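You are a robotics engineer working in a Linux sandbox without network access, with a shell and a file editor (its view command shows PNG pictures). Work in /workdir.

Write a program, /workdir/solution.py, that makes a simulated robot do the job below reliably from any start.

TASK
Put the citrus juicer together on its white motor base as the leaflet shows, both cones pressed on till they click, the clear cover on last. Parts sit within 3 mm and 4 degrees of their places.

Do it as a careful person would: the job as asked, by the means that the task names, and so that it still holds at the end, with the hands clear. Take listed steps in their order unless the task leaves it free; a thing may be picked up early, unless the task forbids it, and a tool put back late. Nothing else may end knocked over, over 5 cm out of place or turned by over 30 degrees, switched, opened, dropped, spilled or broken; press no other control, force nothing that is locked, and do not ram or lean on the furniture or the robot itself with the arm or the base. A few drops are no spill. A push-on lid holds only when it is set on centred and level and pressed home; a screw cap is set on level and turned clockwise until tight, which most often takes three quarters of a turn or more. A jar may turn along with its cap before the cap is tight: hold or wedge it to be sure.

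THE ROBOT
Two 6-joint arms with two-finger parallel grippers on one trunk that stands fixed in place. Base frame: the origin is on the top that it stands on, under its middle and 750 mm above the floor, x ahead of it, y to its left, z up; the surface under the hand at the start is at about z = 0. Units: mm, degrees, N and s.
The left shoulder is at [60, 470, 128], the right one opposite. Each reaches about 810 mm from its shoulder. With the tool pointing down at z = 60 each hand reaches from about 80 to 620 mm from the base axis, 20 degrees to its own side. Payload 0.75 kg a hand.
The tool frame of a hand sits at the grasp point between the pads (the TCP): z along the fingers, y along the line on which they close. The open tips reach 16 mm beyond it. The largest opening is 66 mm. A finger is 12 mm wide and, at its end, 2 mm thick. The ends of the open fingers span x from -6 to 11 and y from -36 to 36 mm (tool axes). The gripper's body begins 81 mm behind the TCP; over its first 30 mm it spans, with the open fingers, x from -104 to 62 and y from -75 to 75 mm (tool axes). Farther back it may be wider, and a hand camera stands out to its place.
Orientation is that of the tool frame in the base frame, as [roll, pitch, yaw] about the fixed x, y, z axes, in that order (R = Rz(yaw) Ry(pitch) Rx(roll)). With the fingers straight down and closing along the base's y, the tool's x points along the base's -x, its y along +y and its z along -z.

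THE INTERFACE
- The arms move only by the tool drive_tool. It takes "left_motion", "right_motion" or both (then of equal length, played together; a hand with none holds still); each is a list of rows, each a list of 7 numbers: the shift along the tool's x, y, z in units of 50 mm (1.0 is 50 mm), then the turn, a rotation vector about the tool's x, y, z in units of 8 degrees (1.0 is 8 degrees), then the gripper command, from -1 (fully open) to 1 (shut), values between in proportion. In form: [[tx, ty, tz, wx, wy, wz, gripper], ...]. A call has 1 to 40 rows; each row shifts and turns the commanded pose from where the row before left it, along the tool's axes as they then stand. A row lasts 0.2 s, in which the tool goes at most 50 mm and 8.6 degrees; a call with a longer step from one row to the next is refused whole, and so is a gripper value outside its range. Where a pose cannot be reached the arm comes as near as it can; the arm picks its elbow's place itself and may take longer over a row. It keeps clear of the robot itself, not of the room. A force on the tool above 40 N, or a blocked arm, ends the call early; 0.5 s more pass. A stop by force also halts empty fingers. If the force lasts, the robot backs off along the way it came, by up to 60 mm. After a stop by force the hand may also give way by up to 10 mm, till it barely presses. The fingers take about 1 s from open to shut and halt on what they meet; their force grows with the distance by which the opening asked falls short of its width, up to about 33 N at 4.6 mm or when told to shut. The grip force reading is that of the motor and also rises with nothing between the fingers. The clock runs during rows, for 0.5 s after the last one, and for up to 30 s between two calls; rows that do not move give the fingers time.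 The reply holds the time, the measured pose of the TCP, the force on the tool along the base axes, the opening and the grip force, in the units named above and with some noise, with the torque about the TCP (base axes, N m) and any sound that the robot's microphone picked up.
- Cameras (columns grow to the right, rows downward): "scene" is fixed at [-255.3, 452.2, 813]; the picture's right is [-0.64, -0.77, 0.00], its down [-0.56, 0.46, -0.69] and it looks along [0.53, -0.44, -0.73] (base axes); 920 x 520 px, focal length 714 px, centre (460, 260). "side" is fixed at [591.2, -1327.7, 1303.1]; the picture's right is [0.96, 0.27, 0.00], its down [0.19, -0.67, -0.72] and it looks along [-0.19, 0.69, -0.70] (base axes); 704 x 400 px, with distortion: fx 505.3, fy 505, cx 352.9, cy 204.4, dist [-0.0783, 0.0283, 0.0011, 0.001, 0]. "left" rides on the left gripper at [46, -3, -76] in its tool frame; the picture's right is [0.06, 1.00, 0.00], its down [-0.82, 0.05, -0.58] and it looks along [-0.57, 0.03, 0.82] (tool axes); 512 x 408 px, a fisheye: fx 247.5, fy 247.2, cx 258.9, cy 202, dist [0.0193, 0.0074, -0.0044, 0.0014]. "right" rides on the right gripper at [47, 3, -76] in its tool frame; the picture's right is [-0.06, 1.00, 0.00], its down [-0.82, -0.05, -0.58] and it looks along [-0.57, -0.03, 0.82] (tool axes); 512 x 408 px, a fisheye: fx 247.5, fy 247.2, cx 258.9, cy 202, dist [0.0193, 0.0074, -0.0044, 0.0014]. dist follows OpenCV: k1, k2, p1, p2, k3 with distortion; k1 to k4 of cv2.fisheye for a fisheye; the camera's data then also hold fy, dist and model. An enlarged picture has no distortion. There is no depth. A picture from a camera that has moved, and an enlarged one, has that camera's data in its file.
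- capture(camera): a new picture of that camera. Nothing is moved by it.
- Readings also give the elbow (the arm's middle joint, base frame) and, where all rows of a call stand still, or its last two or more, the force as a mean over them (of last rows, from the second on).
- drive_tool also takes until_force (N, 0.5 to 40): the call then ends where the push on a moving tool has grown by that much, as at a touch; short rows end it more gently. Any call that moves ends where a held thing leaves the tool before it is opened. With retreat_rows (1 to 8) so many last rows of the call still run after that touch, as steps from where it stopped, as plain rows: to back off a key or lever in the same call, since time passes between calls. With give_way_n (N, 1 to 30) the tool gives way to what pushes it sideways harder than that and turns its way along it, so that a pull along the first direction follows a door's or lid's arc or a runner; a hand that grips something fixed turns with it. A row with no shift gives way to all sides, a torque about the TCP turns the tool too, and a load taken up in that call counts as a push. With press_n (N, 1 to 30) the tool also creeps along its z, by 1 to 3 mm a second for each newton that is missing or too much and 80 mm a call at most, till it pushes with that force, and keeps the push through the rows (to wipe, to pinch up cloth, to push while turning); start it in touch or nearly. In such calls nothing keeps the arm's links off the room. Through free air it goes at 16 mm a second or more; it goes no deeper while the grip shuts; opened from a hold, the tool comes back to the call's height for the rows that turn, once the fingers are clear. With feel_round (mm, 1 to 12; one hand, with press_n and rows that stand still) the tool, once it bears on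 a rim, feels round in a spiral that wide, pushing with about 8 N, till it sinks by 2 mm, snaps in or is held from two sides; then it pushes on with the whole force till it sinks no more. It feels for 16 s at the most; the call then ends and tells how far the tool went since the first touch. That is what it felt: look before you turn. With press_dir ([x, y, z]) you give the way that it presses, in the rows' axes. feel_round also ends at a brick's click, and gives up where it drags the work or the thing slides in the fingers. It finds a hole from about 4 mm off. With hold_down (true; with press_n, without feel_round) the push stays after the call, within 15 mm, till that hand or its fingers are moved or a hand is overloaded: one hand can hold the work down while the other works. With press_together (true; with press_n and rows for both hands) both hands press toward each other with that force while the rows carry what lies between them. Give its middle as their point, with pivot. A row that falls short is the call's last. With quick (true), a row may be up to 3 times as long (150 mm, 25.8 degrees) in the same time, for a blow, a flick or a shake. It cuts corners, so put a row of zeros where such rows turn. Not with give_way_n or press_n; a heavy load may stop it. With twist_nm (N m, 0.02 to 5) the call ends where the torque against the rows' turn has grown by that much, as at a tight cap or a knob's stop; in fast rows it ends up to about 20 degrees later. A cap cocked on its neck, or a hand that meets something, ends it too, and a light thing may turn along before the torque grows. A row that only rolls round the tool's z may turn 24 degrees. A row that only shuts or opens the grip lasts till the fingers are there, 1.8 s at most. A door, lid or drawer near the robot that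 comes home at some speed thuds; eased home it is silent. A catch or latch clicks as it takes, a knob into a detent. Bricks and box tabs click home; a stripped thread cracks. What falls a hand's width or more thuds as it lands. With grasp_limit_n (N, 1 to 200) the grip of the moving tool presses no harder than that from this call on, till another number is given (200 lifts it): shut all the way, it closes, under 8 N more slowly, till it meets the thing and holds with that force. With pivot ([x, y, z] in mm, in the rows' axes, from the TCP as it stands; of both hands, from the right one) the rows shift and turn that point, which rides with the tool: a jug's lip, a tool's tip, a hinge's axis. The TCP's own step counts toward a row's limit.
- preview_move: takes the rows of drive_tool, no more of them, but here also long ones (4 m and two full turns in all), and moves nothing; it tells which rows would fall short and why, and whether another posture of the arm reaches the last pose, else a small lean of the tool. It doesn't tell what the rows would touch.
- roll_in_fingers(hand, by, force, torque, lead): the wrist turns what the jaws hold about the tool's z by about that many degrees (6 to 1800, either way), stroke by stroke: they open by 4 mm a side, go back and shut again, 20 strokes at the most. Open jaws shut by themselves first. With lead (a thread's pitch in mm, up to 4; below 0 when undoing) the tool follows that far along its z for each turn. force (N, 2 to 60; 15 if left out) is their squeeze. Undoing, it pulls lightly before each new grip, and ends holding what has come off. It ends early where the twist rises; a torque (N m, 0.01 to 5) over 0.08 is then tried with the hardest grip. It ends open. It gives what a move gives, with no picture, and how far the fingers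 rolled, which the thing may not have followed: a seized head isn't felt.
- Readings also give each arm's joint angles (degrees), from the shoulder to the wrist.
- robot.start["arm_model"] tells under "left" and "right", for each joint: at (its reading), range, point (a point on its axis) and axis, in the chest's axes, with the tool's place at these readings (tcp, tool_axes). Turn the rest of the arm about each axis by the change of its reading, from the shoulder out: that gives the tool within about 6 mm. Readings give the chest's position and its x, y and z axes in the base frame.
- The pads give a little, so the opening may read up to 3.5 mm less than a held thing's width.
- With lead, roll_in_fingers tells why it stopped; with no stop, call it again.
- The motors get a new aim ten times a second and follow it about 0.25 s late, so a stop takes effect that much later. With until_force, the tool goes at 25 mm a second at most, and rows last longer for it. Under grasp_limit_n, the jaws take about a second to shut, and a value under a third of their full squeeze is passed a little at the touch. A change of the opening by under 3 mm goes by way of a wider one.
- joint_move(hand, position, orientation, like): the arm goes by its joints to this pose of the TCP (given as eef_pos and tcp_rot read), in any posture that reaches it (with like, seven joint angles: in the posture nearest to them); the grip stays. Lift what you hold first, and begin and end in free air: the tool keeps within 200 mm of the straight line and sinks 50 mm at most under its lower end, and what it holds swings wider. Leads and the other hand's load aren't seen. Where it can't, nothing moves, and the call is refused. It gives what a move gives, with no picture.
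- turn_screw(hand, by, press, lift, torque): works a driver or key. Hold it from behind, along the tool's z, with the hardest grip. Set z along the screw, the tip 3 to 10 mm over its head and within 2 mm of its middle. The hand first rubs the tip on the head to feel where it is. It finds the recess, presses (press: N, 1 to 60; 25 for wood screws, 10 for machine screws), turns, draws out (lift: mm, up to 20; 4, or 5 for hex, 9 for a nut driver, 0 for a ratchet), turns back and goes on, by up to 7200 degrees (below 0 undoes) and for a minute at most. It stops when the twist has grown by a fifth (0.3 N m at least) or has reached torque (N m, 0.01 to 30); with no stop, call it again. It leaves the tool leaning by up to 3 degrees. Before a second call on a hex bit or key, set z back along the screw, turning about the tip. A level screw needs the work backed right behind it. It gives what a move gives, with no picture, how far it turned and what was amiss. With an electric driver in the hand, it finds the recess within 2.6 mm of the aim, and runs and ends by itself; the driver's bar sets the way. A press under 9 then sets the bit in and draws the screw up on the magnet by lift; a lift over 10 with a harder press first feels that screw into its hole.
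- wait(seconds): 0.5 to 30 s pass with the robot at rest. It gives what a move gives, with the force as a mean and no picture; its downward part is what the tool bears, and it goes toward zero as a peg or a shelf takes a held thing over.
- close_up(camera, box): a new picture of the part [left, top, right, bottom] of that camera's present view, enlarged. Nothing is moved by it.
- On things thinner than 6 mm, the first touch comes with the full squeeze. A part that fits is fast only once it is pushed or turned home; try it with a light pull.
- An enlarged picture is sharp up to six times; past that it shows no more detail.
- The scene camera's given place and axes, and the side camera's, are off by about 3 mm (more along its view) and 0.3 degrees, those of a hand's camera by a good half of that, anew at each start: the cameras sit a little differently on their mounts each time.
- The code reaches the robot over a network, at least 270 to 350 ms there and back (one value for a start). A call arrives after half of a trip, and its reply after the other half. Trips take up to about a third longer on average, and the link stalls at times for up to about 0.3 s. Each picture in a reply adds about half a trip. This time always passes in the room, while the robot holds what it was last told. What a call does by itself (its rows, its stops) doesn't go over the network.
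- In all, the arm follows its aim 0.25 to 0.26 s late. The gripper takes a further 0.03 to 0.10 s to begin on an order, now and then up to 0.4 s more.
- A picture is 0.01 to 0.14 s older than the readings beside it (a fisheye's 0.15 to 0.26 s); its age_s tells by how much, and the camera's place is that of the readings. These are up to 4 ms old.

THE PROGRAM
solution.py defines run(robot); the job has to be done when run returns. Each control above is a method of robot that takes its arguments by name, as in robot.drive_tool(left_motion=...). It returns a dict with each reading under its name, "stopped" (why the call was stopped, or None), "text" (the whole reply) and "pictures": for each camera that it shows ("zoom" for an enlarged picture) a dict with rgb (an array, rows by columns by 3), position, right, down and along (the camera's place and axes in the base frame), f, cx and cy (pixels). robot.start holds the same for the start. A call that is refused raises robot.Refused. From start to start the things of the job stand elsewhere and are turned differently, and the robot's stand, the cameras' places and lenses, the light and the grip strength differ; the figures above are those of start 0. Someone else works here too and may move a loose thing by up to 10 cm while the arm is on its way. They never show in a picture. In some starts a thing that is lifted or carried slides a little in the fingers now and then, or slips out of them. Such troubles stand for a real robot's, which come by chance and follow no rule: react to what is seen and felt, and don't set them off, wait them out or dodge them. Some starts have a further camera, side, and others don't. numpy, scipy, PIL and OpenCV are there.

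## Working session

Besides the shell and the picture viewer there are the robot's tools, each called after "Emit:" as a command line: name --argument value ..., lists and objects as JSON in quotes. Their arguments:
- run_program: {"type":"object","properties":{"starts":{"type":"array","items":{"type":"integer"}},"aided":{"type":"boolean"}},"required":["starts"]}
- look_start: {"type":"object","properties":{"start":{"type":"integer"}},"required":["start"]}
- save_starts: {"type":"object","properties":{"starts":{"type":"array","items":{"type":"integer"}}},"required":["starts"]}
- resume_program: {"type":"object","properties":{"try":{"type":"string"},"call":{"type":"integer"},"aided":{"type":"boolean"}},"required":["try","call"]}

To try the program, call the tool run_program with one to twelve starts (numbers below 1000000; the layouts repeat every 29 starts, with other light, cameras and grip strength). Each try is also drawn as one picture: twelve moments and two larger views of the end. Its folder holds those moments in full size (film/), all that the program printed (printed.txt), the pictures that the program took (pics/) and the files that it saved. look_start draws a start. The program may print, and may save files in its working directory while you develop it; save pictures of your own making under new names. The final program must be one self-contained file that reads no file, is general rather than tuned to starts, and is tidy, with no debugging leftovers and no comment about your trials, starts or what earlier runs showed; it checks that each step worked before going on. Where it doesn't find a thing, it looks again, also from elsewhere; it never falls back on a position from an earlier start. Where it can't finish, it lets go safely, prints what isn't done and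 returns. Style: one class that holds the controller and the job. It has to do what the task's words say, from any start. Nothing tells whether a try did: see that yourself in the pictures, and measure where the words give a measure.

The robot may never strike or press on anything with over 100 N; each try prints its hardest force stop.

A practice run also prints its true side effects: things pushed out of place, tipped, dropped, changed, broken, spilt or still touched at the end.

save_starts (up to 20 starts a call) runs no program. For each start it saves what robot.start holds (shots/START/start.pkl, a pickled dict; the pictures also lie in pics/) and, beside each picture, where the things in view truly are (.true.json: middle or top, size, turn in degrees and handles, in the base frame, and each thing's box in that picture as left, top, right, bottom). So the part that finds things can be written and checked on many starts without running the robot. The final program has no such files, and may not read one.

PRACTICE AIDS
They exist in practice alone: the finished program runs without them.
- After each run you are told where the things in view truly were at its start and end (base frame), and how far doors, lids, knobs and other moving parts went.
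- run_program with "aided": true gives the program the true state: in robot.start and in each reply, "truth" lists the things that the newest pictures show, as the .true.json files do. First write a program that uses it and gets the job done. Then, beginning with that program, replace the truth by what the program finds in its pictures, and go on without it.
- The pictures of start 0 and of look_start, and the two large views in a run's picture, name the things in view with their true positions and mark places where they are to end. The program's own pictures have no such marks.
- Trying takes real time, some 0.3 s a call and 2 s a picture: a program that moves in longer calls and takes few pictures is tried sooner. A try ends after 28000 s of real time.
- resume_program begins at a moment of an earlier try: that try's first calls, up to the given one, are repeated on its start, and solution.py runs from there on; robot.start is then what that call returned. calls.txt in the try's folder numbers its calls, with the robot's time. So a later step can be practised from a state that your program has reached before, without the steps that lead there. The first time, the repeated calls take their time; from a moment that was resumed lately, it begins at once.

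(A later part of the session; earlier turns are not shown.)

```bash
cd /workdir && awk '/DONE sweep/{f=1} f' runs/024_start46/log.txt | grep -v "measure \(base\|jug\|strainer\|cover\|large\|spindle\|sweep\)" | head -90 | cut -c1-200
```

```text
[203 372s] DONE sweep est [  0.2   0.2 103.8] true [ -0.4   0.1 104. ] 0
[203 372s] checkpoint small cone
[203 372s] plan small cone right lean 0 cost 0.5 q [ 46.9  22.  100.1   0.9  57.4  86. ] 0.7s
[206 385s]   r measure small cone share 0.67 n 24 seen 1.0 surp 1.2 NO shift [ 1.2 -0.6  0.  -0.1 -0.2 -0. ] err [-0.2 -1.1 -0.1] tilt 0.0/0
[208 388s]   r measure small cone share 0.78 n 131 seen 1.0 surp 2.7 OK shift [ 1.4 -0.8 -1.2 -0.2 -0.1 -2.9] err [ 0.2 -1.4 -0.2] tilt 0.0/0
[211 394s]     nudge [ -1.1  -0.  -10. ] -> [ 0.1 -0.6  0.3  0.  -0.2  0. ] way [-0.  1.  1.  1. -1.  0.] bias [0 0 0 1 1 0]
[212 396s]     nudge [  0.1  -0.6 -10. ] -> [-0.3 -0.5 -0.4 -0.3  0.1 -0. ] way [-0.  1.  1. -1. -1.  0.] bias [0 0 0 0 3 1]
[213 398s]     nudge [ -0.3  -0.5 -10. ] -> [ 0.4  0.2  0.7  0.  -0.2 -0. ] way [-0.  1.  1. -1. -1.  0.] bias [ 0  0  0 -1  2  1]
[214 399s]     nudge [ 0.4  0.2 -0.6] -> [ 0.6  0.6 -0.3  0.1 -0.2 -0. ] way [-0.   0.7  1.  -1.  -1.   0. ] bias [ 0  0  1 -1  0  1]
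[215 399s]   r measure small cone share 0.60 n 49 seen 1.0 surp 1.0 NO shift [ 0.2  0.2 -0.4 -0.  -0.   0.6] err [ 0.2 -1.4 -0.2] tilt 0.0/0
[218 404s]   gauge small cone True share 0.64 n 61 change(tool) [ 0.6 -0.9  0.6  0.7 -0.8 -0.1] opening 38.6 err [ 0.4 -1.5 -0.7] tilt 1.4/0
[220 414s]   gauge small cone True share 0.61 n 61 change(tool) [-0.4 -0.1  0.3  0.3 -0.2 -0. ] opening 38.6 err [ 2.9 -1.7  0.5] tilt 0.7/1
[223 419s]     nudge [-0.5 -0.1 -4.1] -> [-0.2  0.6 -0.6 -0.1 -0.1  0.2] way [-0.   0.7  1.   1.  -1.  -0. ] bias [ 0 -1 -2  0  2  1]
[224 421s]     nudge [-0.2  0.6 -3.6] -> [-0.3 -0.4 -2.3 -0.3 -0.1  0.2] way [-0.   0.7  1.   1.  -1.  -0. ] bias [ 0 -1  1  0 -1  1]
[225 422s]     nudge [-0.3 -0.4 -3.6] -> [ 0.   0.1  0.2 -0.2 -0.1  0.2] way [-0.   0.7  1.   0.  -1.  -0. ] bias [ 0 -1  1  0 -1  1]
[226 423s]     nudge [ 0.   0.1 -2.5] -> [ 0.2  0.4  0.6  0.1 -0.3  0.2] way [-0.   1.   0.3  0.  -0.  -0. ] bias [ 0 -1  0  0 -1  1]
[226 423s]   gate 135 calls 5 [243.1 -48.1 130.4]
[227 425s]     nudge [ 0.2  0.4 -4. ] -> [ 0.2 -0.2 -0.5 -0.1 -0.2  0.2] way [-0.   0.7  1.   0.  -1.  -0. ] bias [ 0 -1  1  0 -2  1]
[228 426s]     nudge [ 0.2 -0.2 -4. ] -> [-1.3 -0.1 -0.3 -0.1  0.3  0.2] way [-0.   0.7  1.  -1.  -1.  -0. ] bias [ 0 -1  2  2 -1  1]
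[229 428s]     nudge [-1.3 -0.1 -1.2] -> [ 1.1 -0.7  0.1 -0.3 -0.3  0.2] way [-0.   0.7  1.   1.  -1.  -0. ] bias [ 0 -1  2  0 -1  1]
[230 428s]   gauge small cone True share 0.56 n 60 change(tool) [ 0.1 -0.1  0.1  0.3 -0.  -0. ] opening 38.6 err [ 1.2 -1.9 -0.1] tilt 0.2/1
[233 433s]   press 8 [ 1.9 -1.3 -0.6] False
[234 433s]   gauge small cone True share 0.56 n 57 change(tool) [-0.2 -0.   0.1  0.2  0.2 -0. ] opening 38.6 err [ 2.6 -2.3 -0.9] tilt 0.6/0
[236 438s]   press 14 [ 0.3 -0.4  0. ] False
[237 438s]   gauge small cone True share 0.56 n 57 change(tool) [-0.1 -0.   0.2  0.7 -0.3  0. ] opening 38.6 err [ 2.1 -1.6 -1.1] tilt 1.6/1
[239 442s]   press 20 [-0.1 -0.7 -0.6] False
[240 442s]   gauge small cone True share 0.56 n 58 change(tool) [-0.1  0.  -0.3 -0.2  0.2 -0. ] opening 38.6 err [ 2.1 -2.3 -1.4] tilt 1.5/1
[240 442s]   release small cone [ 1.8 -1.7 -1.4]
[244 449s]   r measure small cone share 0.87 n 52 seen 1.0 surp 1.8 OK shift [-1.2  2.5 -0.5  0.3  0.   0.1] err [ 1.1 -2.3 -0.2] tilt 0.0/0
[245 449s]   r measure small cone share 0.75 n 121 seen 1.0 surp 1.3 OK shift [ 0.1  0.4  0.   1.1 -0.  -0.1] err [ 1.2 -2.  -0.2] tilt 0.6/0
[245 449s] TROUBLE the small cone has not clicked
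[245 449s] checkpoint trouble245
[246 452s] plan small cone right lean 0 cost 0.0 q [66.3 21.3 76.2  1.2 81.4  7.2] 0.6s
[248 456s]   r measure small cone share 0.95 n 35 seen 1.0 surp 0.3 OK shift [-0.1 -0.1 -0.1 -0.1  0.1 -0. ] err [ 1.2 -2.  -0.2] tilt 0.5/0
[250 459s]   r measure small cone share 0.83 n 137 seen 1.0 surp 0.9 OK shift [ 0.2  0.3  0.1  0.4 -0.5  0.5] err [ 1.3 -2.  -0.2] tilt 0.7/0
[253 465s]     nudge [ -0.6   0.4 -10. ] -> [ 1.2 -0.1 -2.1 -0.1 -0.1 -0. ] way [ 0.  -0.7  1.   1.  -1.   0. ] bias [-1 -4  2  1 -2 -1]
[254 467s]     nudge [  1.2  -0.1 -10. ] -> [ 0.3  0.1  0.1 -0.3  0.2 -0.1] way [ 0.  -0.7  1.  -1.  -1.   0. ] bias [-1 -4  1  1 -2  0]
[255 469s]     nudge [  0.3   0.1 -10. ] -> [-0.1  0.4  0.5 -0.5  0.5 -0.1] way [ 0.  -0.7  1.  -1.  -1.   0. ] bias [-1 -4  1  2 -1  0]
[256 470s]     nudge [-0.1  0.4 -2.4] -> [-0.2  0.1  0.  -0.8  0.6 -0.1] way [ 0.  -0.7  1.   1.  -1.   0. ] bias [-1 -3  0  2  0  0]
[257 470s]   r measure small cone share 0.78 n 64 seen 1.0 surp 0.7 OK shift [-0.   0.2 -0.1  0.1 -0.  -0.1] err [ 1.2 -1.9 -0.3] tilt 0.8/0
[258 473s]     nudge [-0.3  0.5  0.2] -> [ 0.7 -0.8  0.4 -1.1  0.3 -0.1] way [ 0.  -0.7  0.3  1.  -1.   0. ] bias [-1 -3 -1  0  2  0]
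[259 474s]     nudge [ 0.7 -0.8  0.4] -> [ 0.8  1.9  0.1 -0.4  0.3 -0.2] way [ 0.  -0.7  0.3 -1.   1.   0. ] bias [-1 -3 -1  0 -1  0]
[260 475s]     nudge [0.8 1.9 0.1] -> [ 0.3  0.9 -0.3 -0.7  0.4 -0.2] way [ 0.  -0.7  0.3 -0.  -1.   0. ] bias [-1 -3 -1  0 -2  0]
[261 476s]     nudge [ 0.3  0.9 -0.3] -> [-0.5 -1.1 -0.4 -1.2  0.7 -0.2] way [ 0.  -0.7  0.3 -0.  -1.   0. ] bias [-1 -3 -1  0  0  0]
[262 478s]     nudge [-0.5 -1.1 -0.4] -> [-0.3 -0.6 -0.6 -1.1  0.6 -0.2] way [ 0.  -0.7  0.3 -0.   1.   0. ] bias [-1 -2 -1  0  1  0]
[263 479s]     nudge [-0.3 -0.6 -0.6] -> [ 0.8  2.2  1.5 -0.6  0.4 -0.2] way [ 0.  -0.7  1.  -0.   1.   0. ] bias [-1 -2 -3  0  1  0]
[264 480s]     nudge [0.8 2.2 1.5] -> [ 0.1 -0.1 -0.3 -1.1  0.5 -0.2] way [ 0.  -0.7 -1.   1.  -1.   0. ] bias [-1 -2 -3  0  1  0]
[265 482s]     nudge [ 0.1 -0.1 -0.3] -> [-0.3 -0.3 -0.9 -1.2  0.6 -0.2] way [ 0.  -0.7 -0.3  0.   1.   0. ] bias [-1 -2 -3  0  1  1]
[267 484s]   gauge small cone True share 0.61 n 67 change(tool) [ 0.6 -0.9 -0.4  1.3  0.8 -0. ] opening 38.8 err [ 2.7 -1.9 -1. ] tilt 1.2/0
[268 486s]     nudge [-1.3  0.1  1.5] -> [-1.9  0.3  0.9  0.2  0.1  0.1] way [-1.  -1.  -0.3  1.   1.  -1. ] bias [ 0 -3 -2  1  2  1]
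[269 487s]     nudge [-1.9  0.3  0.9] -> [-1.3  1.4  0.4  0.3 -0.4  0.3] way [-0.  -1.  -0.3  1.   1.  -0. ] bias [ 1 -3 -2  2  0  1]
[270 489s]     nudge [-1.3  1.4  0.4] -> [-1.6  0.6 -0.1  0.1 -0.3  0.2] way [ 1.  -0.7 -0.3  0.  -1.  -0. ] bias [ 3 -3 -1  2  0  2]
[271 490s]     nudge [-1.6  0.6 -0.1] -> [-1.4  0.1 -0.3  0.2  0.2 -0.1] way [ 1.  -0.7 -0.3 -1.  -0.  -0. ] bias [ 3 -3 -1  3  0  2]
[272 491s]     nudge [-1.4  0.1 -0.3] -> [-1.3  0.1 -0.6  0.2  0.2 -0.1] way [ 0.  -0.7 -0.3  1.   1.  -0. ] bias [ 3 -3 -1  5  1  2]
[273 492s]     nudge [-1.3  0.1 -0.6] -> [-1.1  0.1 -0.8  0.1  0.1 -0. ] way [ 0.  -0.7 -0.3  1.   1.  -0. ] bias [ 3 -3 -1  6  1  1]
[274 494s]     nudge [-1.1  0.1 -0.8] -> [-0.4  1.5 -1.   0.4 -0.3  0.1] way [ 0.  -0.7 -0.3  1.   1.  -0. ] bias [ 4 -2 -1  6  0  1]
[275 495s]     nudge [-0.4  1.5 -1. ] -> [-1.   0.   1.6 -0.1 -0.1  0.2] way [ 0.  -0.7  1.   1.  -1.  -0. ] bias [ 4 -3 -3  6  2  0]
[276 495s]   gauge small cone True share 0.56 n 62 change(tool) [-0.  -0.1 -0.1  0.5  0.4 -0. ] opening 38.8 err [ 2.5 -1.8 -0.9] tilt 0.5/1
[279 501s]   press 8 [-0.4 -0.7 -1.4] False
[280 501s]   gauge small cone True share 0.56 n 61 change(tool) [-0.  -0.  -0.1 -0.   0.1  0. ] opening 38.8 err [ 2.4 -1.8 -1.7] tilt 1.0/1
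[282 506s]   press 14 [-0.8 -0.7  0.3] False
[283 506s]   gauge small cone True share 0.54 n 58 change(tool) [-0.1  0.   0.1 -0.1 -0.1 -0. ] opening 38.8 err [ 2.7 -2.5 -0.4] tilt 1.0/2
[285 511s]   press 20 [-0.8 -0.7 -1.1] False
[286 511s]   gauge small cone True share 0.56 n 60 change(tool) [-0.4 -0.1 -0.7  0.   0.3 -0. ] opening 38.8 err [ 3.2 -2.  -0.9] tilt 1.5/3
[286 511s]   release small cone [-0.3 -2.3 -1.9]
[290 518s]   r measure small cone share 0.82 n 46 seen 1.0 surp 1.7 OK shift [ 1.   2.2 -0.7  0.1 -0.1  0. ] err [ 0.9 -3.4 -0.1] tilt 0.0/0
[291 518s]   r measure small cone share 0.71 n 114 seen 1.0 surp 1.4 OK shift [ 0.5  0.8 -0.3  0.4  0.1 -0.2] err [ 1.2 -2.8 -0.4] tilt 0.2/0
[291 518s] TROUBLE the small cone has not clicked
[291 518s] checkpoint trouble291
[291 518s] plan small cone right lean 0 cost 0.0 q [66.3 21.5 75.9  1.  81.9  7. ] 1.2s
[293 524s]   r measure small cone share 0.95 n 35 seen 1.0 surp 0.2 OK shift [-0.1  0.  -0.1 -0.   0.1  0. ] err [ 1.2 -2.8 -0.4] tilt 0.2/0
[295 528s]   r measure small cone share 0.75 n 126 seen 1.0 surp 1.2 OK shift [-0.1  0.6  0.4  0.4 -0.5  0.5] err [ 1.2 -2.6 -0.3] tilt 0.3/0
[298 534s]     nudge [  1.4  -0.9 -10. ] -> [ 0.6 -0.7 -2.7  0.1  0.1 -0.4] way [ 0.  -0.7  1.  -1.  -1.  -0. ] bias [-1 -5  3  0 -2  1]
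[299 536s]     nudge [  0.6  -0.7 -10. ] -> [-0.1  0.3  0.8  0.   0.3 -0.4] way [ 0.  -0.7  1.  -1.  -1.  -0. ] bias [ 0 -4  2  0  0  1]
[300 538s]     nudge [ -0.1   0.3 -10. ] -> [ 0.4  0.7  0.3 -0.2  0.4 -0.5] way [ 0.  -0.7  1.   1.  -1.  -0. ] bias [ 0 -4  1  0 -1  1]
[301 539s]     nudge [ 0.4  0.7 -2.2] -> [ 0.2  0.1 -0.  -0.4  0.5 -0.2] way [ 0.  -0.7  1.   0.  -1.   1. ] bias [ 0 -4  1  0  0  2]
[302 539s]   r measure small cone share 0.75 n 60 seen 1.0 surp 0.5 OK shift [0.1 0.1 0.  0.1 0.  0. ] err [ 1.2 -2.6 -0.4] tilt 0.3/0
[304 543s]   gauge small cone True share 0.60 n 58 change(tool) [-0.6 -0.7  1.2  2.3  1.3  0. ] opening 38.8 err [ 3.1 -2.4 -1.5] tilt 2.5/1
[305 546s]     nudge [-1.8 -0.5  3. ] -> [-2.1  1.1  2.9  0.2  0.   0.5] way [-1. -1.  1.  1. -1. -1.] bias [ 1 -5 -1  0  1  0]
[306 547s]     nudge [-2.1  1.1  2.9] -> [-2.3  1.5  2.6  0.1 -0.2  0. ] way [-0.  -1.   0.3  1.  -0.  -1. ] bias [ 2 -6 -1  2  1  1]
[307 548s]     nudge [-2.3  1.5  2.6] -> [-2.4  1.4  2.1  0.1 -0.1 -0.1] way [ 1.  -1.   0.3  0.  -1.  -0. ] bias [ 4 -6 -1  3  0  1]
[308 550s]     nudge [-2.4  1.4  2.1] -> [-2.   1.1  1.6  0.1  0.2  0.3] way [ 1.  -1.   0.3  0.  -1.   1. ] bias [ 5 -6 -1  5  0  0]
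[309 551s]     nudge [-2.   1.1  1.6] -> [-1.8  1.   1.4  0.1  0.2  0.3] way [ 0.  -1.   0.3  1.  -0.   0. ] bias [ 5 -6 -1  6  0  0]
[310 552s]     nudge [-1.8  1.   1.4] -> [-1.8  1.1  1.   0.1  0.3 -0.1] way [ 0.  -1.   0.3  1.  -0.  -1. ] bias [ 5 -6 -1  6  0  0]
[311 554s]     nudge [-1.8  1.1  1. ] -> [-2.1  1.1  0.9 -0.   0.1 -0.2] way [ 0.  -1.   0.3  1.  -1.  -0. ] bias [ 5 -6 -1  6  0  2]
[312 555s]     nudge [-2.1  1.1  0.9] -> [-2.1  1.2  0.5 -0.1  0.1 -0.2] way [ 0.  -1.   0.3  1.  -0.  -0. ] bias [ 5 -6 -1  6  0  2]
[313 556s]     nudge [-2.1  1.2 -1. ] -> [-1.9  1.   0.3 -0.1  0.3  0.3] way [ 1.  -0.7  1.   0.  -1.   1. ] bias [ 6 -6 -1  6  1  1]
[314 556s]   gauge small cone True share 0.58 n 61 change(tool) [ 0.1 -0.  -0.1  0.3  0.1 -0. ] opening 38.8 err [ 2.2 -1.9 -0.2] tilt 0.6/2
[317 562s]   press 8 [-0.9 -0.8 -1. ] False
[318 562s]   gauge small cone True share 0.58 n 62 change(tool) [-0.  -0.   0.1  0.  -0.1  0. ] opening 38.8 err [ 2.3 -1.7 -0.7] tilt 0.7/2
```

```bash
cd /workdir && ls runs/024_start51 | grep -v "^[ov][0-9]" ; head -5 runs/024_start51/calls.txt; grep -n -i "snap\|heard" runs/024_start51/calls.txt runs/024_start46/calls.txt runs/020_start46/calls.txt | head; awk '/DONE small/{f=1} f' runs/024_start51/log.txt | grep -v "measure \(base\|jug\|strainer\|cover\|small\|spindle\|sweep\)" | head -48 | cut -c1-200
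```

```text
calls.txt
ck_jug.pkl
ck_large_cone.pkl
ck_small_cone.pkl
ck_spindle.pkl
ck_strainer.pkl
ck_sweep.pkl
ck_trouble298.pkl
ck_trouble333.pkl
ck_trouble367.pkl
ck_trouble402.pkl
ck_trouble438.pkl
ck_trouble476.pkl
ck_trouble511.pkl
ck_trouble551.pkl
film
film.png
log.txt
pics
printed.txt
solution.py
1 1.1 s joint_move
2 2.1 s joint_move
3 5.3 s drive_tool
4 8.2 s drive_tool
5 11.6 s drive_tool
[247 426s] DONE small cone est [ -0.2   0.7 121.7] true [  0.   1. 122.] 0
[247 426s] checkpoint large cone
[247 426s] plan large cone right lean 17 cost 0.2 q [57.3 44.5 62.8 -0.4 55.1 -3.3] 0.5s
[249 431s]   r measure large cone share 0.80 n 35 seen 1.0 surp 0.8 OK shift [ 0.2  1.  -0.1  0.1  0.  -0. ] err [ 2.1 -3.3 -0.1] tilt 0.0/0
[251 434s]   r measure large cone share 0.70 n 105 seen 1.0 surp 0.7 OK shift [-0.1  0.4  0.3  0.1 -0.1  2.6] err [ 2.1 -3.1 -0. ] tilt 0.0/0
[253 438s]     nudge [-1.3 -1.1 -2.9] -> [ 0.4  0.9  0.9  0.2 -0.4 -0.5] way [-0.   1.   0.3  1.   1.  -1. ] bias [ 2 -5  6  1 -6 -1]
[254 440s]     nudge [  0.4   0.9 -10. ] -> [-0.2 -2.1 -2.4 -0.7 -0.  -0.4] way [-0.  1.  1.  1. -1. -0.] bias [ 1 -4  6  0 -4 -1]
[255 441s]     nudge [-0.2 -2.1 -3.3] -> [-0.6  0.7  0.8  0.2  0.  -0.6] way [-0.   1.   0.3 -1.   1.  -0. ] bias [ 1 -5  6  2 -4 -1]
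[256 443s]     nudge [ -0.6   0.7 -10. ] -> [-0.1 -1.  -0.1 -0.2 -0.  -0.4] way [-0.  1.  1.  1. -1. -0.] bias [ 1 -5  6  2 -3 -2]
[257 445s]     nudge [ -0.1  -1.  -10. ] -> [-0.3  0.3 -0.6  0.   0.3 -0.4] way [-0.  1.  1. -1. -1. -0.] bias [ 1 -4  5  3 -2 -2]
[258 446s]     nudge [ -0.3   0.3 -10. ] -> [ 1.2 -0.6  1.3  0.1 -0.4 -0.2] way [-0.   1.   0.3  1.  -1.  -0. ] bias [ 1 -5  4  1  0 -2]
[259 448s]     nudge [ 1.2 -0.6 -3.3] -> [-1.4  0.7 -0.5  0.3  0.4  0.2] way [-0.   0.7  1.  -1.  -1.   1. ] bias [ 1 -5  5  5 -2 -4]
[260 449s]     nudge [-1.4  0.7 -0.5] -> [ 1.6 -0.6 -0.2 -0.1 -0.4  0.3] way [-0.   1.   0.3  1.  -0.   0. ] bias [ 1 -5  5  2 -2 -3]
[261 449s]   r measure large cone share 0.83 n 83 seen 0.9 surp 0.9 OK shift [ 0.2  0.4  0.3  0.  -0.   0.2] err [ 2.2 -3.  -0. ] tilt 0.0/0
[262 451s]     nudge [ 1.7 -0.4 -0. ] -> [-0.   1.   0.3  0.4  0.1  0.1] way [-0.   0.7  0.3 -1.  -1.   0. ] bias [ 0 -5  5  3 -4 -3]
[263 452s]     nudge [-0.   1.   0.3] -> [ 0.4  0.2  0.5  0.1 -0.1  0.2] way [-0.   0.7  0.3  1.  -1.   0. ] bias [ 1 -5  5  2 -4 -3]
[266 456s]   gauge large cone True share 0.96 n 77 change(tool) [ 0.4  0.4  0.1  0.2 -0.4 -0.1] opening 56.6 err [ 2.2 -3.1 -0.3] tilt 0.5/1
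[268 462s]   gauge large cone True share 0.93 n 74 change(tool) [ 0.   0.  -0.1 -0.1  0.   0. ] opening 56.6 err [ 0.3 -0.5  0.1] tilt 0.6/0
[271 467s]     nudge [-1.9 -0.4 -3.7] -> [ 1.  -1.5 -1.2 -0.2 -0.  -0.3] way [-0.   0.7  1.   1.  -1.  -1. ] bias [-1 -6  6  5 -1 -4]
[272 468s]     nudge [ 1.  -1.5 -1.2] -> [ 1.  -1.1 -0.1 -0.1 -0.1 -0.1] way [-0.   0.7  1.  -1.  -0.   1. ] bias [-1 -6  6  3 -1 -1]
[273 469s]     nudge [ 1.  -1.1 -0.1] -> [ 0.6  0.1  0.3  0.1 -0.2  0.2] way [-0.   0.7  0.3 -1.   1.   1. ] bias [ 0 -6  6  0 -1  2]
[274 471s]     nudge [ 0.6  0.1 -3.6] -> [-1.1  0.8  1.7 -0.   0.3  0.5] way [-0.   0.7  1.  -1.  -1.   0. ] bias [ 0 -6  4  2  1 -1]
[275 472s]     nudge [-1.1  0.8 -1.2] -> [ 1.3 -0.2  0.3 -0.  -0.4  0.3] way [-0.   1.   0.3  1.  -1.  -1. ] bias [ 0 -6  4  0  0 -2]
[275 472s]   gate 138 calls 6 [ 189.6 -103.5  133.9]
[276 473s]     nudge [ 1.3 -0.2  3.1] -> [-1.4  1.3  0.4  0.7  0.2  0.2] way [-0.   0.7 -1.  -1.   1.  -0. ] bias [ 0 -6  5  3 -2 -3]
[277 475s]     nudge [-1.4  1.3  0.4] -> [ 0.5 -0.6  0.2  0.2 -0.2 -0.2] way [-0.   0.7 -0.3  1.  -1.  -1. ] bias [ 0 -6  5  2 -1 -2]
[278 476s]     nudge [ 0.5 -0.6  0.2] -> [ 0.2 -0.3  0.3  0.3 -0.2 -0.2] way [-0.   0.7 -0.3 -1.   1.  -0. ] bias [ 0 -6  5  1 -1 -2]
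[279 477s]     nudge [ 0.2 -0.3 -3.6] -> [-0.1  0.4  0.5  0.2 -0.  -0.1] way [-0.   0.7  1.  -1.  -1.  -0. ] bias [ 0 -6  4  2 -1 -2]
[280 478s]     nudge [-0.1  0.4 -2.6] -> [-0.2  0.1  1.5 -0.2  0.1 -0.1] way [-0.   0.7  1.   1.  -1.  -0. ] bias [ 0 -6  3  2  1 -2]
[280 478s]   gate 134 calls 5 [ 191.  -103.8  128.5]
[281 480s]     nudge [-0.2  0.1 -3.8] -> [ 0.1  0.4 -1.   0.1 -0.  -0.1] way [-0.   1.   0.3  1.  -0.  -0. ] bias [ 0 -5  2  2  2 -1]
[282 481s]     nudge [ 0.1  0.4 -1. ] -> [ 0.2  0.6 -0.6  0.2 -0.1 -0.1] way [-0.   0.7  1.   0.  -1.  -0. ] bias [ 0 -5  3  2 -1 -1]
[283 482s]     nudge [ 0.2  0.6 -0.6] -> [ 0.1  0.7 -0.5  0.2 -0.  -0.1] way [-0.   0.7  1.   0.  -1.  -0. ] bias [ 0 -5  4  2 -3 -1]
[284 482s]   gauge large cone True share 0.92 n 78 change(tool) [-0.1  0.   0.  -0.2 -0.2  0.1] opening 56.6 err [ 0.7 -0.3  0.2] tilt 0.2/1
[287 488s]   press 8 [-0.4 -1.3 -1.2] False
[288 488s]   gauge large cone True share 0.91 n 73 change(tool) [-0.1  0.  -0.1 -0.2  0.   0. ] opening 56.3 err [ 0.8 -0.9 -0. ] tilt 0.3/1
[290 492s]   press 14 [-1.  -2.7 -2. ] False
[291 492s]   gauge large cone True share 0.83 n 70 change(tool) [-1.2 -0.1 -0.8 -0.6 -0.3  0.2] opening 55.7 err [1.1 0.1 0.1] tilt 0.8/2
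[293 496s]   press 20 [-1.4 -2.2 -0.9] False
[294 496s]   gauge large cone True share 0.85 n 68 change(tool) [-0.6  0.  -0.4 -0.2 -0.7  0. ] opening 55.5 err [1.8 1.  0.8] tilt 0.7/4
[294 496s]   release large cone [-1.9 -6.2 -1.9]
[297 500s]   r measure large cone share 0.47 n 33 seen 1.0 surp 2.3 NO shift [ 1.5  3.2  0.6 -0.2  0.1  0. ] err [-0.2 -5.  -0.3] tilt 0.0/0
[298 500s]   r measure large cone share 0.73 n 118 seen 1.0 surp 3.9 OK shift [2.  5.8 0.6 0.5 0.1 0.2] err [1.6 0.  0.1] tilt 0.1/0
[298 500s] TROUBLE the large cone has not clicked
[298 500s] checkpoint trouble298
[298 500s] plan large cone right lean 10 cost 0.0 q [ 71.1   1.5 104.7  -0.8  63.3  -3.9] 0.9s
[300 506s]   r measure large cone share 0.89 n 39 seen 1.0 surp 0.5 OK shift [-0.   0.2 -0.2  0.1 -0.   0.1] err [1.5 0.  0.1] tilt 0.1/0
[302 510s]   r measure large cone share 0.65 n 102 seen 1.0 surp 0.9 OK shift [-0.2  0.4  0.4  0.3 -0.1  0. ] err [1.5 0.1 0.2] tilt 0.2/0
```

```bash
cd /workdir && grep -h "press\|snap\|DONE .* cone" runs/020_start*/log.txt | cut -c1-150 | head -70; awk '/DONE strainer/{f=1} f' runs/024_start52/log.txt | grep -v "measure \(base\|jug\|strainer\|cover\|small\|spindle\|large\)" | head -90 | cut -c1-180
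```

```text
[375 732s] !! drive_tool None ['heard: snap']
[381 740s] DONE small cone est [ -0.6  -0.1 121.9] true [  0.   0. 122.] 0
[413 805s] !! drive_tool None ['heard: snap']
[418 811s] DONE large cone est [ -0.7  -0.4 125. ] true [  0.   0. 125.] 0
[213 408s] !! drive_tool None ['heard: snap']
[219 415s] DONE small cone est [ -0.6   0.7 122.1] true [  0.   1. 122.] 0
[252 471s] !! drive_tool None ['heard: snap']
[257 476s] DONE large cone est [ -0.6   0.3 125.3] true [  0.   0. 125.] 0
[258 484s] !! drive_tool None ['heard: snap']
[259 486s]   press 8 [ 0.3 -2.8 -0.7] True
[265 492s] DONE small cone est [ -1.    1.  121.8] true [ -1.   0. 122.] 0
[292 547s] !! drive_tool None ['heard: snap']
[297 552s] DONE large cone est [ -0.2   0.5 125.4] true [  0.   0. 125.] 0
[242 459s] !! drive_tool None ['heard: snap']
[248 466s] DONE small cone est [ -0.1   0.4 122.3] true [ -1.   0. 122.] 0
[276 523s] !! drive_tool None ['heard: snap']
[281 527s] DONE large cone est [ -0.2   1.  125.1] true [ -1.   0. 125.] 0
[411 818s] !! drive_tool None ['heard: snap']
[417 825s] DONE small cone est [  0.8   1.2 121.6] true [  0.   0. 122.] 0
[452 896s] !! drive_tool None ['heard: snap']
[453 898s]   press 8 [ 0.4  1.3 -1.6] True
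[458 902s] DONE large cone est [  0.1  -0.5 124.5] true [  0.   0. 125.] 0
[230 443s] !! drive_tool None ['heard: snap']
[236 450s] DONE small cone est [ -0.4   0.6 122.2] true [  0.   0. 122.] 0
[266 510s]   press 8 [-1.2  5.7 -6.2] False
[268 513s]   press 14 [-1.2  5.4 -2.1] False
[270 516s]   press 20 [-2.   4.8 -4.4] False
[273 521s]   press 8 [ 0.1  0.  -0.6] False
[275 525s]   press 14 [-0.1  2.1 -1.3] False
[245 465s] !! drive_tool None ['heard: snap']
[251 472s] DONE small cone est [  0.4   0.8 121.9] true [  1.   0. 122.] 0
[286 536s] !! drive_tool None ['heard: snap']
[291 541s] DONE large cone est [  0.    0.9 124.8] true [  1.   0. 125.] 0
[211 412s] !! drive_tool None ['heard: snap']
[217 418s] DONE small cone est [ -1.1   0.2 122.5] true [ -1.   0. 122.] 0
[246 478s] !! drive_tool None ['heard: snap']
[247 479s]   press 8 [-0.2  0.8 -1.2] True
[252 483s] DONE large cone est [ -0.9   0.8 124.6] true [ -1.   1. 125.] 0
[162 306s] DONE strainer est [ 0.6  0.4 99.8] true [  0.   1. 100.] 0
[162 306s] checkpoint sweep
[162 306s] plan sweep left lean 17 cost 0.4 q [ 29.2  16.1 113.5  13.1  36.2 -41.5] 0.6s
[165 316s]   l measure sweep share 0.68 n 46 seen 0.6 surp 0.2 NO shift [-0.3  0.1 -0.   0.   0.  -0. ] err [-1.1  2.8 -0. ] tilt 0.0/0
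[167 320s]   l measure sweep share 0.40 n 57 seen 0.8 surp 0.6 NO shift [ 0.2 -0.2  0.4 -0.  -0.1 -0.2] err [-1.1  2.8 -0. ] tilt 0.0/0
[167 320s] TROUBLE the sweep is no longer where it stood
[167 320s] checkpoint trouble167
[183 351s]   l measure sweep share 0.84 n 69 seen 1.0 surp 0.1 OK shift [ 0.5  0.8  0.  -0.  -0.  -0.3] err [-1.4  2.9  0. ] tilt 0.0/0
[183 351s]   l measure sweep share 0.85 n 67 seen 1.0 surp 0.4 OK shift [ 0.6 -0.4  0.1 -0.  -0.  -0.1] err [-1.1  2.8  0. ] tilt 0.0/0
[183 351s]   l measure sweep share 0.81 n 64 seen 1.0 surp 0.1 OK shift [ 0.   0.   0.  -0.  -0.   0.2] err [-1.1  2.8  0. ] tilt 0.0/0
[183 351s]   r measure sweep share 0.88 n 59 seen 1.0 surp 0.1 OK shift [ 0.1 -0.1 -0.1 -0.  -0.   0.2] err [-1.1  2.8  0. ] tilt 0.0/0
[183 351s] identify sweep (array([397.9, 275. ,   0. ]), 'err [-1.1  2.8  0. ] tilt 0.0/0')
[183 351s] plan sweep left lean 10 cost 0.3 q [ 30.8  18.8 107.8  -9.   44.8  38.6] 0.6s
[185 360s]   l measure sweep share 1.00 n 103 seen 0.9 surp 1.0 OK shift [-0.7 -0.8  0.  -0.  -0.1  1. ] err [-1.6  2.3  0. ] tilt 0.0/0
[187 364s]   l measure sweep share 0.77 n 112 seen 0.9 surp 0.8 OK shift [-0.   0.3  0.4  0.  -0.1  0.2] err [-1.6  2.5  0. ] tilt 0.0/0
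[190 370s]     nudge [ -1.7  -1.  -10. ] -> [ 0.9 -1.3  0.6  0.4 -0.4  0.2] way [ 0.  1.  1.  1. -1.  0.] bias [-1 -1  2  0 -1  1]
[191 371s]     nudge [ 0.9 -1.3 -5.1] -> [ 0.6 -0.4 -0.  -0.1 -0.2 -0.2] way [ 1.   1.   0.3 -1.  -1.   1. ] bias [-1 -1  2  0 -3  1]
[192 371s]   l measure sweep share 0.94 n 201 seen 1.0 surp 1.8 OK shift [-0.  -0.3  1.  -0.  -0.3  0.4] err [-1.7  2.4  0.1] tilt 0.0/0
[195 376s]   gauge sweep True share 0.90 n 160 change(tool) [-0.5  0.2  0.5 -0.1 -2.3  0. ] opening 2.0 err [-1.6  2.9  2.7] tilt 2.0/2
[197 384s]   gauge sweep True share 0.80 n 129 change(tool) [-1.6  0.   0.6 -0.1 -7.  -0. ] opening 2.0 err [ 2.6 -0.5 -0.7] tilt 6.8/0
[200 389s]     nudge [-0.3  0.  -8.9] -> [-0.9  0.1 -0.3 -0.4  0.1  0.2] way [-0.   1.  -0.3  1.   0.  -1. ] bias [-1 -3  2  0 -1 -1]
[201 390s]     nudge [-0.9  0.1 -0.3] -> [ 0.6  0.5 -0.6 -0.2 -0.2  0.6] way [-0.   0.7 -0.3  1.   0.  -1. ] bias [-1 -3  2 -1  0 -1]
[202 392s]     nudge [ 0.6  0.5 -0.6] -> [-0.5 -0.   0.1 -0.4  0.   0.6] way [-0.   0.7 -0.3 -1.   1.  -0. ] bias [-1 -3  2  0  0 -1]
[203 393s]     nudge [-0.5 -0.  -3.6] -> [ 0.4 -0.1  1.9 -0.5 -0.4  0.5] way [-0.   0.7  1.   1.  -1.  -0. ] bias [-1 -3  0 -2  2 -1]
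[204 394s]     nudge [ 0.4 -0.1 -1.4] -> [-1.2  0.3 -0.2 -0.4 -0.   0.5] way [-0.   0.7  1.  -1.  -1.  -0. ] bias [ 0 -3  1  0  2 -1]
[204 394s]   gate 135 calls 6 [169.6 -40.1 131.2]
[205 396s]     nudge [-1.2  0.3 -6.2] -> [ 0.3  0.3 -0.7 -0.5 -0.4  0.6] way [-0.   0.7  1.   1.  -1.  -0. ] bias [ 0 -3  1 -1  1 -1]
[206 397s]     nudge [ 0.3  0.3 -3.6] -> [-1.   0.2  0.4 -0.6 -0.1  0.9] way [-0.   0.7  1.  -1.  -1.  -1. ] bias [-1 -4  2  1  2 -1]
[207 398s]     nudge [-1.   0.2 -1.2] -> [ 0.6 -0.5 -0.7 -0.8 -0.5  0.9] way [-0.   0.7  1.   1.  -1.  -0. ] bias [-1 -4  3  0 -1 -1]
[208 400s]     nudge [ 0.6 -0.5 -1.2] -> [-0.7 -0.7 -0.8 -0.9 -0.2  0.8] way [-0.   0.7  1.  -1.  -1.  -0. ] bias [ 0 -4  4  1 -3 -1]
[209 401s]     nudge [-0.7 -0.7 -1.2] -> [ 0.5 -0.3 -1.1 -0.8 -0.6  0.8] way [-0.   0.7  1.   1.  -1.  -0. ] bias [ 0 -4  5  0 -5 -1]
[210 402s]     nudge [ 0.5 -0.3 -2.7] -> [-1.   1.   1.4 -0.5 -0.2  0.8] way [-0.   0.7  1.  -1.  -1.  -0. ] bias [ 0 -4  4  1 -2 -1]
[210 402s]   gate 122 calls 6 [169.4 -40.9 116.6]
[211 403s]     nudge [-1.   1.  -1.3] -> [ 0.5  0.7 -1.  -0.6 -0.6  0.8] way [-0.   0.7  1.   1.  -0.  -0. ] bias [ 0 -4  5  0 -3 -1]
[212 404s]     nudge [ 0.5  0.7 -1.3] -> [-0.6 -0.1  2.5 -0.8 -0.3  0.8] way [-0.   0.7  1.  -1.  -1.  -0. ] bias [ 0 -5  3  1  0 -1]
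[213 406s]     nudge [-0.6 -0.1 -4. ] -> [ 0.6  0.  -1.5 -0.7 -0.7  1.2] way [-0.   0.7  1.   1.  -1.  -1. ] bias [ 0 -4  4  0 -2 -1]
[214 407s]     nudge [ 0.6  0.  -4. ] -> [-0.2  1.1 -3.3 -0.3 -0.2  1.2] way [-0.   0.7  1.  -1.  -1.  -0. ] bias [-1 -3  6  1 -3 -2]
[215 408s]     nudge [-0.2  1.1 -1.3] -> [-0.3  1.5 -1.3 -0.2 -0.1  1.3] way [-0.   0.7  1.  -0.  -0.  -0. ] bias [-1 -3  6  1 -2 -1]
[216 410s]     nudge [-0.3  1.5 -1.3] -> [-0.4  1.2 -1.4 -0.2 -0.1  1.3] way [-0.   0.7  1.  -0.   1.  -0. ] bias [-1 -3  6  1 -2 -1]
[217 410s]   gauge sweep True share 0.83 n 134 change(tool) [-0.1  0.1 -0.1 -0.   0.   0.1] opening 2.0 err [2.8 0.6 5.5] tilt 0.3/7
[219 413s]     nudge [-0.1  0.8 -1.3] -> [-0.   0.6 -1.4 -0.4 -0.2  1.3] way [-0.   0.7  1.  -1.   0.   1. ] bias [ 0 -4  5 -1 -2  0]
[220 414s]     nudge [-0.   0.6 -4. ] -> [-0.3  0.8 -3.6 -0.   0.2  1.3] way [-0.   0.7  1.  -1.  -1.   0. ] bias [-1 -2  5  1 -1  0]
[221 415s]     nudge [-0.3  0.8 -1.3] -> [-0.3  0.8 -1.2 -0.1  0.2  1. ] way [-0.   0.7  1.  -0.  -0.   1. ] bias [-1 -2  6  1 -1  1]
[222 415s]   gauge sweep True share 0.88 n 141 change(tool) [-0.  -0.   0.1  0.1 -0.2 -0.1] opening 2.0 err [1.6 1.1 4.7] tilt 0.4/7
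[224 418s]     nudge [-0.2  0.8 -1.3] -> [-0.1  0.4 -1.5 -0.1  0.3  0.6] way [-0.   0.7  1.  -0.  -0.   1. ] bias [ 0 -4  6  0 -3 -1]
[225 420s]     nudge [-0.1  0.4 -4. ] -> [-0.6  1.6 -3.6  0.4  0.5  0.6] way [-0.   0.7  1.  -0.  -1.   0. ] bias [ 0 -3  6  0 -2 -1]
[226 421s]     nudge [-0.6  1.6 -1.3] -> [-0.5  1.3 -1.3  0.3  0.4  0.2] way [-0.   0.7  1.  -0.   1.   1. ] bias [ 0 -3  6  0 -1  1]
[227 421s]   gauge sweep True share 0.89 n 143 change(tool) [ 0.1  0.1  0.1 -0.3 -0.   0.2] opening 2.0 err [1.8 0.7 4.4] tilt 0.5/6
[228 421s] TROUBLE the sweep does not go down on its seat
[228 421s] checkpoint trouble228
[231 427s]   gauge sweep True share 0.78 n 127 change(tool) [ 0.3 -0.  -0.2 -0.5  0.4 -0.3] opening 2.0 err [1.3 1.  4.5] tilt 1.2/7
[234 432s]     nudge [-0.8  0.  -0.8] -> [-0.2 -1.   3.6 -0.5 -0.2  0.3] way [ 0.  -0.7  1.   1.  -1.  -0. ] bias [ 1 -6  1  0  0  1]
[235 433s]     nudge [-0.2 -1.   3.6] -> [-0.1  0.1  3.  -0.3 -0.1 -0.2] way [ 0.  -1.   0.3  1.  -1.   1. ] bias [ 1 -6  1  1  0  0]
[236 435s]     nudge [-0.1  0.1  3. ] -> [-0.   0.4  1.3 -0.  -0.1 -0.2] way [ 0.  -1.   0.3  0.  -0.   0. ] bias [ 0 -6  1  1  1  0]
[237 436s]     nudge [-0.   0.4 -3.6] -> [-0.   0.4 -1.4  0.1 -0.1  0. ] way [ 0.  -0.7  1.   0.  -1.  -1. ] bias [ 0 -6  2  1  0 -1]
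[238 437s]     nudge [-0.   0.4 -3.5] -> [ 0.2 -0.7  1.1 -0.2 -0.1  0.2] way [ 0.  -0.7  1.   0.  -1.  -0. ] bias [ 0 -6  1  1  0  0]
[238 437s]   gate 135 calls 6 [168.  -39.3 129.9]
[239 439s]     nudge [ 0.2 -0.7 -4.9] -> [-0.1  0.1 -3.7  0.1 -0.   0.2] way [ 0.  -0.7  1.   0.  -1.  -0. ] bias [ 1 -5  4  1 -3  0]
[240 440s]     nudge [-0.1  0.1 -3.7] -> [ 0.7  0.4 -0.9  0.2 -0.   0.2] way [ 0.  -0.7  1.   0.  -1.  -0. ] bias [ 0 -5  5  1 -3  0]
[241 441s]     nudge [ 0.7  0.4 -0.9] -> [-0.2 -0.3  0.4 -0.1  0.2 -0.2] way [ 0.  -0.7  1.  -1.  -0.   1. ] bias [ 0 -5  4  1 -3  0]
[242 443s]     nudge [-0.2 -0.3 -3.6] -> [ 1.3  0.5 -0.2  0.2 -0.1 -0.2] way [ 0.  -0.7  1.   1.  -1.   0. ] bias [ 0 -5  4 -1 -2 -1]
[243 444s]     nudge [ 1.3  0.5 -1.2] -> [ 0.4  0.8 -0.1  0.3  0.2 -0.2] way [ 0.  -0.7  1.  -1.  -1.   0. ] bias [ 0 -4  4 -1 -1 -1]
[244 445s]     nudge [ 0.4  0.8 -1.2] -> [-0.5 -0.4  0.5 -0.1  0.4 -0.7] way [ 0.  -0.7  1.  -1.  -0.   1. ] bias [ 0 -4  3  0 -1 -3]
[244 445s]   gate 122 calls 6 [168.8 -39.6 118.4]
[245 447s]     nudge [-0.5 -0.4 -4. ] -> [ 0.  -1.3  2.2 -0.2  0.4 -0.7] way [ 0.  -0.7  1.   1.  -1.   0. ] bias [-1 -4  0  1  1 -3]
[246 448s]     nudge [ 0.  -1.3 -1.3] -> [ 1.1  0.5  1.6  0.3  0.1 -0.7] way [ 0.  -0.7  1.   1.  -1.   0. ] bias [-1 -4 -2 -1  3 -3]
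[247 449s]     nudge [ 1.1  0.5 -1.3] -> [-0.1  0.4 -1.4  0.3  0.4 -0.7] way [ 0.  -0.7  1.  -1.  -1.   0. ] bias [ 0 -4 -1 -1  3 -3]
[248 450s]     nudge [-0.1  0.4 -4. ] -> [-0.1  0.4 -3.3  0.7  0.5 -0.7] way [ 0.  -0.7  1.  -0.  -1.   0. ] bias [ 0 -2 -1 -1  3 -3]
[249 452s]     nudge [-0.1  0.4 -4. ] -> [-0.3  0.8 -4.   0.8  0.5 -1.1] way [ 0.  -0.7  1.  -0.  -1.   1. ] bias [ 0 -1  3 -1  0 -2]
[250 452s]   gauge sweep True share 0.90 n 147 change(tool) [-0.3  0.   0.2  0.  -0.3 -0.1] opening 2.0 err [2.3 0.3 5.4] tilt 1.1/6
[252 455s]     nudge [-0.7  0.7 -1.3] -> [-0.3 -0.4 -1.5  0.5  0.8 -1.2] way [ 0.  -0.7  1.   1.  -0.   0. ] bias [-1 -4 -1  0  2 -3]
[253 456s]     nudge [-0.3 -0.4 -4. ] -> [ 0.2  0.6 -4.2  0.9  0.5 -1.2] way [ 0.  -0.7  1.   1.  -1.   0. ] bias [ 0 -3  3 -1 -2 -3]
[254 458s]     nudge [ 0.2  0.6 -4. ] -> [-0.4  0.8 -3.7  1.7  0.9 -1.2] way [ 0.  -0.7  1.  -1.  -1.   0. ] bias [ 0  1  0  0  3 -3]
[255 458s]   gauge sweep True share 0.83 n 134 change(tool) [-0.  -0.   0.   0.2 -0.3  0.1] opening 2.0 err [2.3 0.3 6.4] tilt 2.1/7
[257 460s]     nudge [-0.3  0.9 -1.3] -> [ 0.6 -0.9 -1.8  1.2  0.8 -2.4] way [ 0.  -0.7  1.   1.   1.   1. ] bias [ 0 -4 -1 -1  1 -1]
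[258 462s]     nudge [ 0.6 -0.9 -1.3] -> [-0.3 -1.  -0.9  1.1  1.1 -2.7] way [ 0.  -0.7  1.  -1.  -1.   1. ] bias [ 0 -3  0  0 -1 -1]
[259 463s]     nudge [-0.3 -1.  -1.3] -> [-0.7  0.8 -1.3  1.8  1.2 -2.7] way [ 0.  -0.7  1.   1.  -1.   0. ] bias [-1 -3  0  1  1 -1]
[260 463s]   gauge sweep True share 0.87 n 140 change(tool) [ 0.  -0.1 -0.1  0.   0.1  0. ] opening 2.0 err [2.5 0.8 6.5] tilt 2.2/7
[261 463s] TROUBLE the sweep does not go down on its seat
[261 463s] checkpoint trouble261
[264 469s]   gauge sweep True share 0.81 n 131 change(tool) [ 0.3  0.1 -0.2 -0.4  0.6  0. ] opening 2.0 err [1.5 0.9 6.6] tilt 0.8/7
[267 475s]     nudge [ 0.   2.  -6.8] -> [-0.4 -0.3  1.6 -0.5  0.1  0.7] way [ 0.   0.7  1.  -1.  -1.  -1. ] bias [-1 -1  0  0  0 -1]
[268 477s]     nudge [-0.4 -0.3 -3.6] -> [ 0.4  1.3 -0.4 -0.1 -0.2  0.8] way [ 0.   0.7  1.   1.  -1.  -0. ] bias [ 0 -2  1 -1  2 -1]
[269 478s]     nudge [ 0.4  1.3 -1.2] -> [-0.5 -0.8  0.8 -0.6 -0.   1.1] way [ 0.   0.7  1.  -1.  -0.  -1. ] bias [ 0 -2  0 -1  1 -1]
[269 478s]   gate 135 calls 4 [168.8 -39.2 131.1]
[270 480s]     nudge [-0.5 -0.8 -6.1] -> [ 0.5  0.8 -0.9 -0.2 -0.3  1.1] way [ 0.   0.7  1.   1.  -1.  -0. ] bias [ 0 -2  1 -2  1 -1]
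[271 481s]     nudge [ 0.5  0.8 -0.9] -> [-0.4 -0.1  0.1 -0.4  0.   1.1] way [ 0.   0.7  1.  -1.  -0.  -0. ] bias [ 0 -2  1 -1  1 -1]
[272 482s]     nudge [-0.4 -0.1 -3.6] -> [-0.4  1.1 -1.1 -0.2 -0.   0.6] way [ 0.   0.7  1.   1.  -1.   1. ] bias [ 0 -2  3 -1  1 -2]
[273 484s]     nudge [-0.4  1.1 -1.2] -> [-0.1 -0.4  0.4 -0.6 -0.1  0.6] way [ 0.   0.7  1.   0.  -0.   0. ] bias [ 0 -2  2  0  0 -2]
[274 485s]     nudge [-0.1 -0.4 -2.8] -> [ 0.1  1.  -2.2 -0.2 -0.3  0.6] way [ 0.   0.7  1.   1.  -1.   0. ] bias [ 0 -2  5 -2 -1 -1]
```

```bash
cd /workdir && cat dev/mont.py; python3 dev/mont.py runs/024_start52 0.7 3 167 187 192 195 197 217; python3 -c "
from PIL import Image; print(Image.open('pics/m.png').size)"
```

```text
import sys,glob; sys.path.insert(0,'/workdir/dev')
from vis import montage
from PIL import Image,ImageDraw
d=sys.argv[1]; sc=float(sys.argv[2]); cols=int(sys.argv[3]); ims=[]
fs=[f for n in sys.argv[4:] for f in (glob.glob('%s/o%03d.jpg'%(d,int(n))) if n.isdigit() else sorted(glob.glob(d+'/'+n)))]
for f in fs:
    im=Image.open(f).convert('RGB'); im=im.resize((int(im.width*sc),int(im.height*sc)),Image.LANCZOS); ImageDraw.Draw(im).text((4,4),f.split('/')[-1],fill=(255,255,0)); ims.append(im)
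montage(ims,cols,'/workdir/pics/m.png'); print(len(ims))
6
(1611, 856)
```

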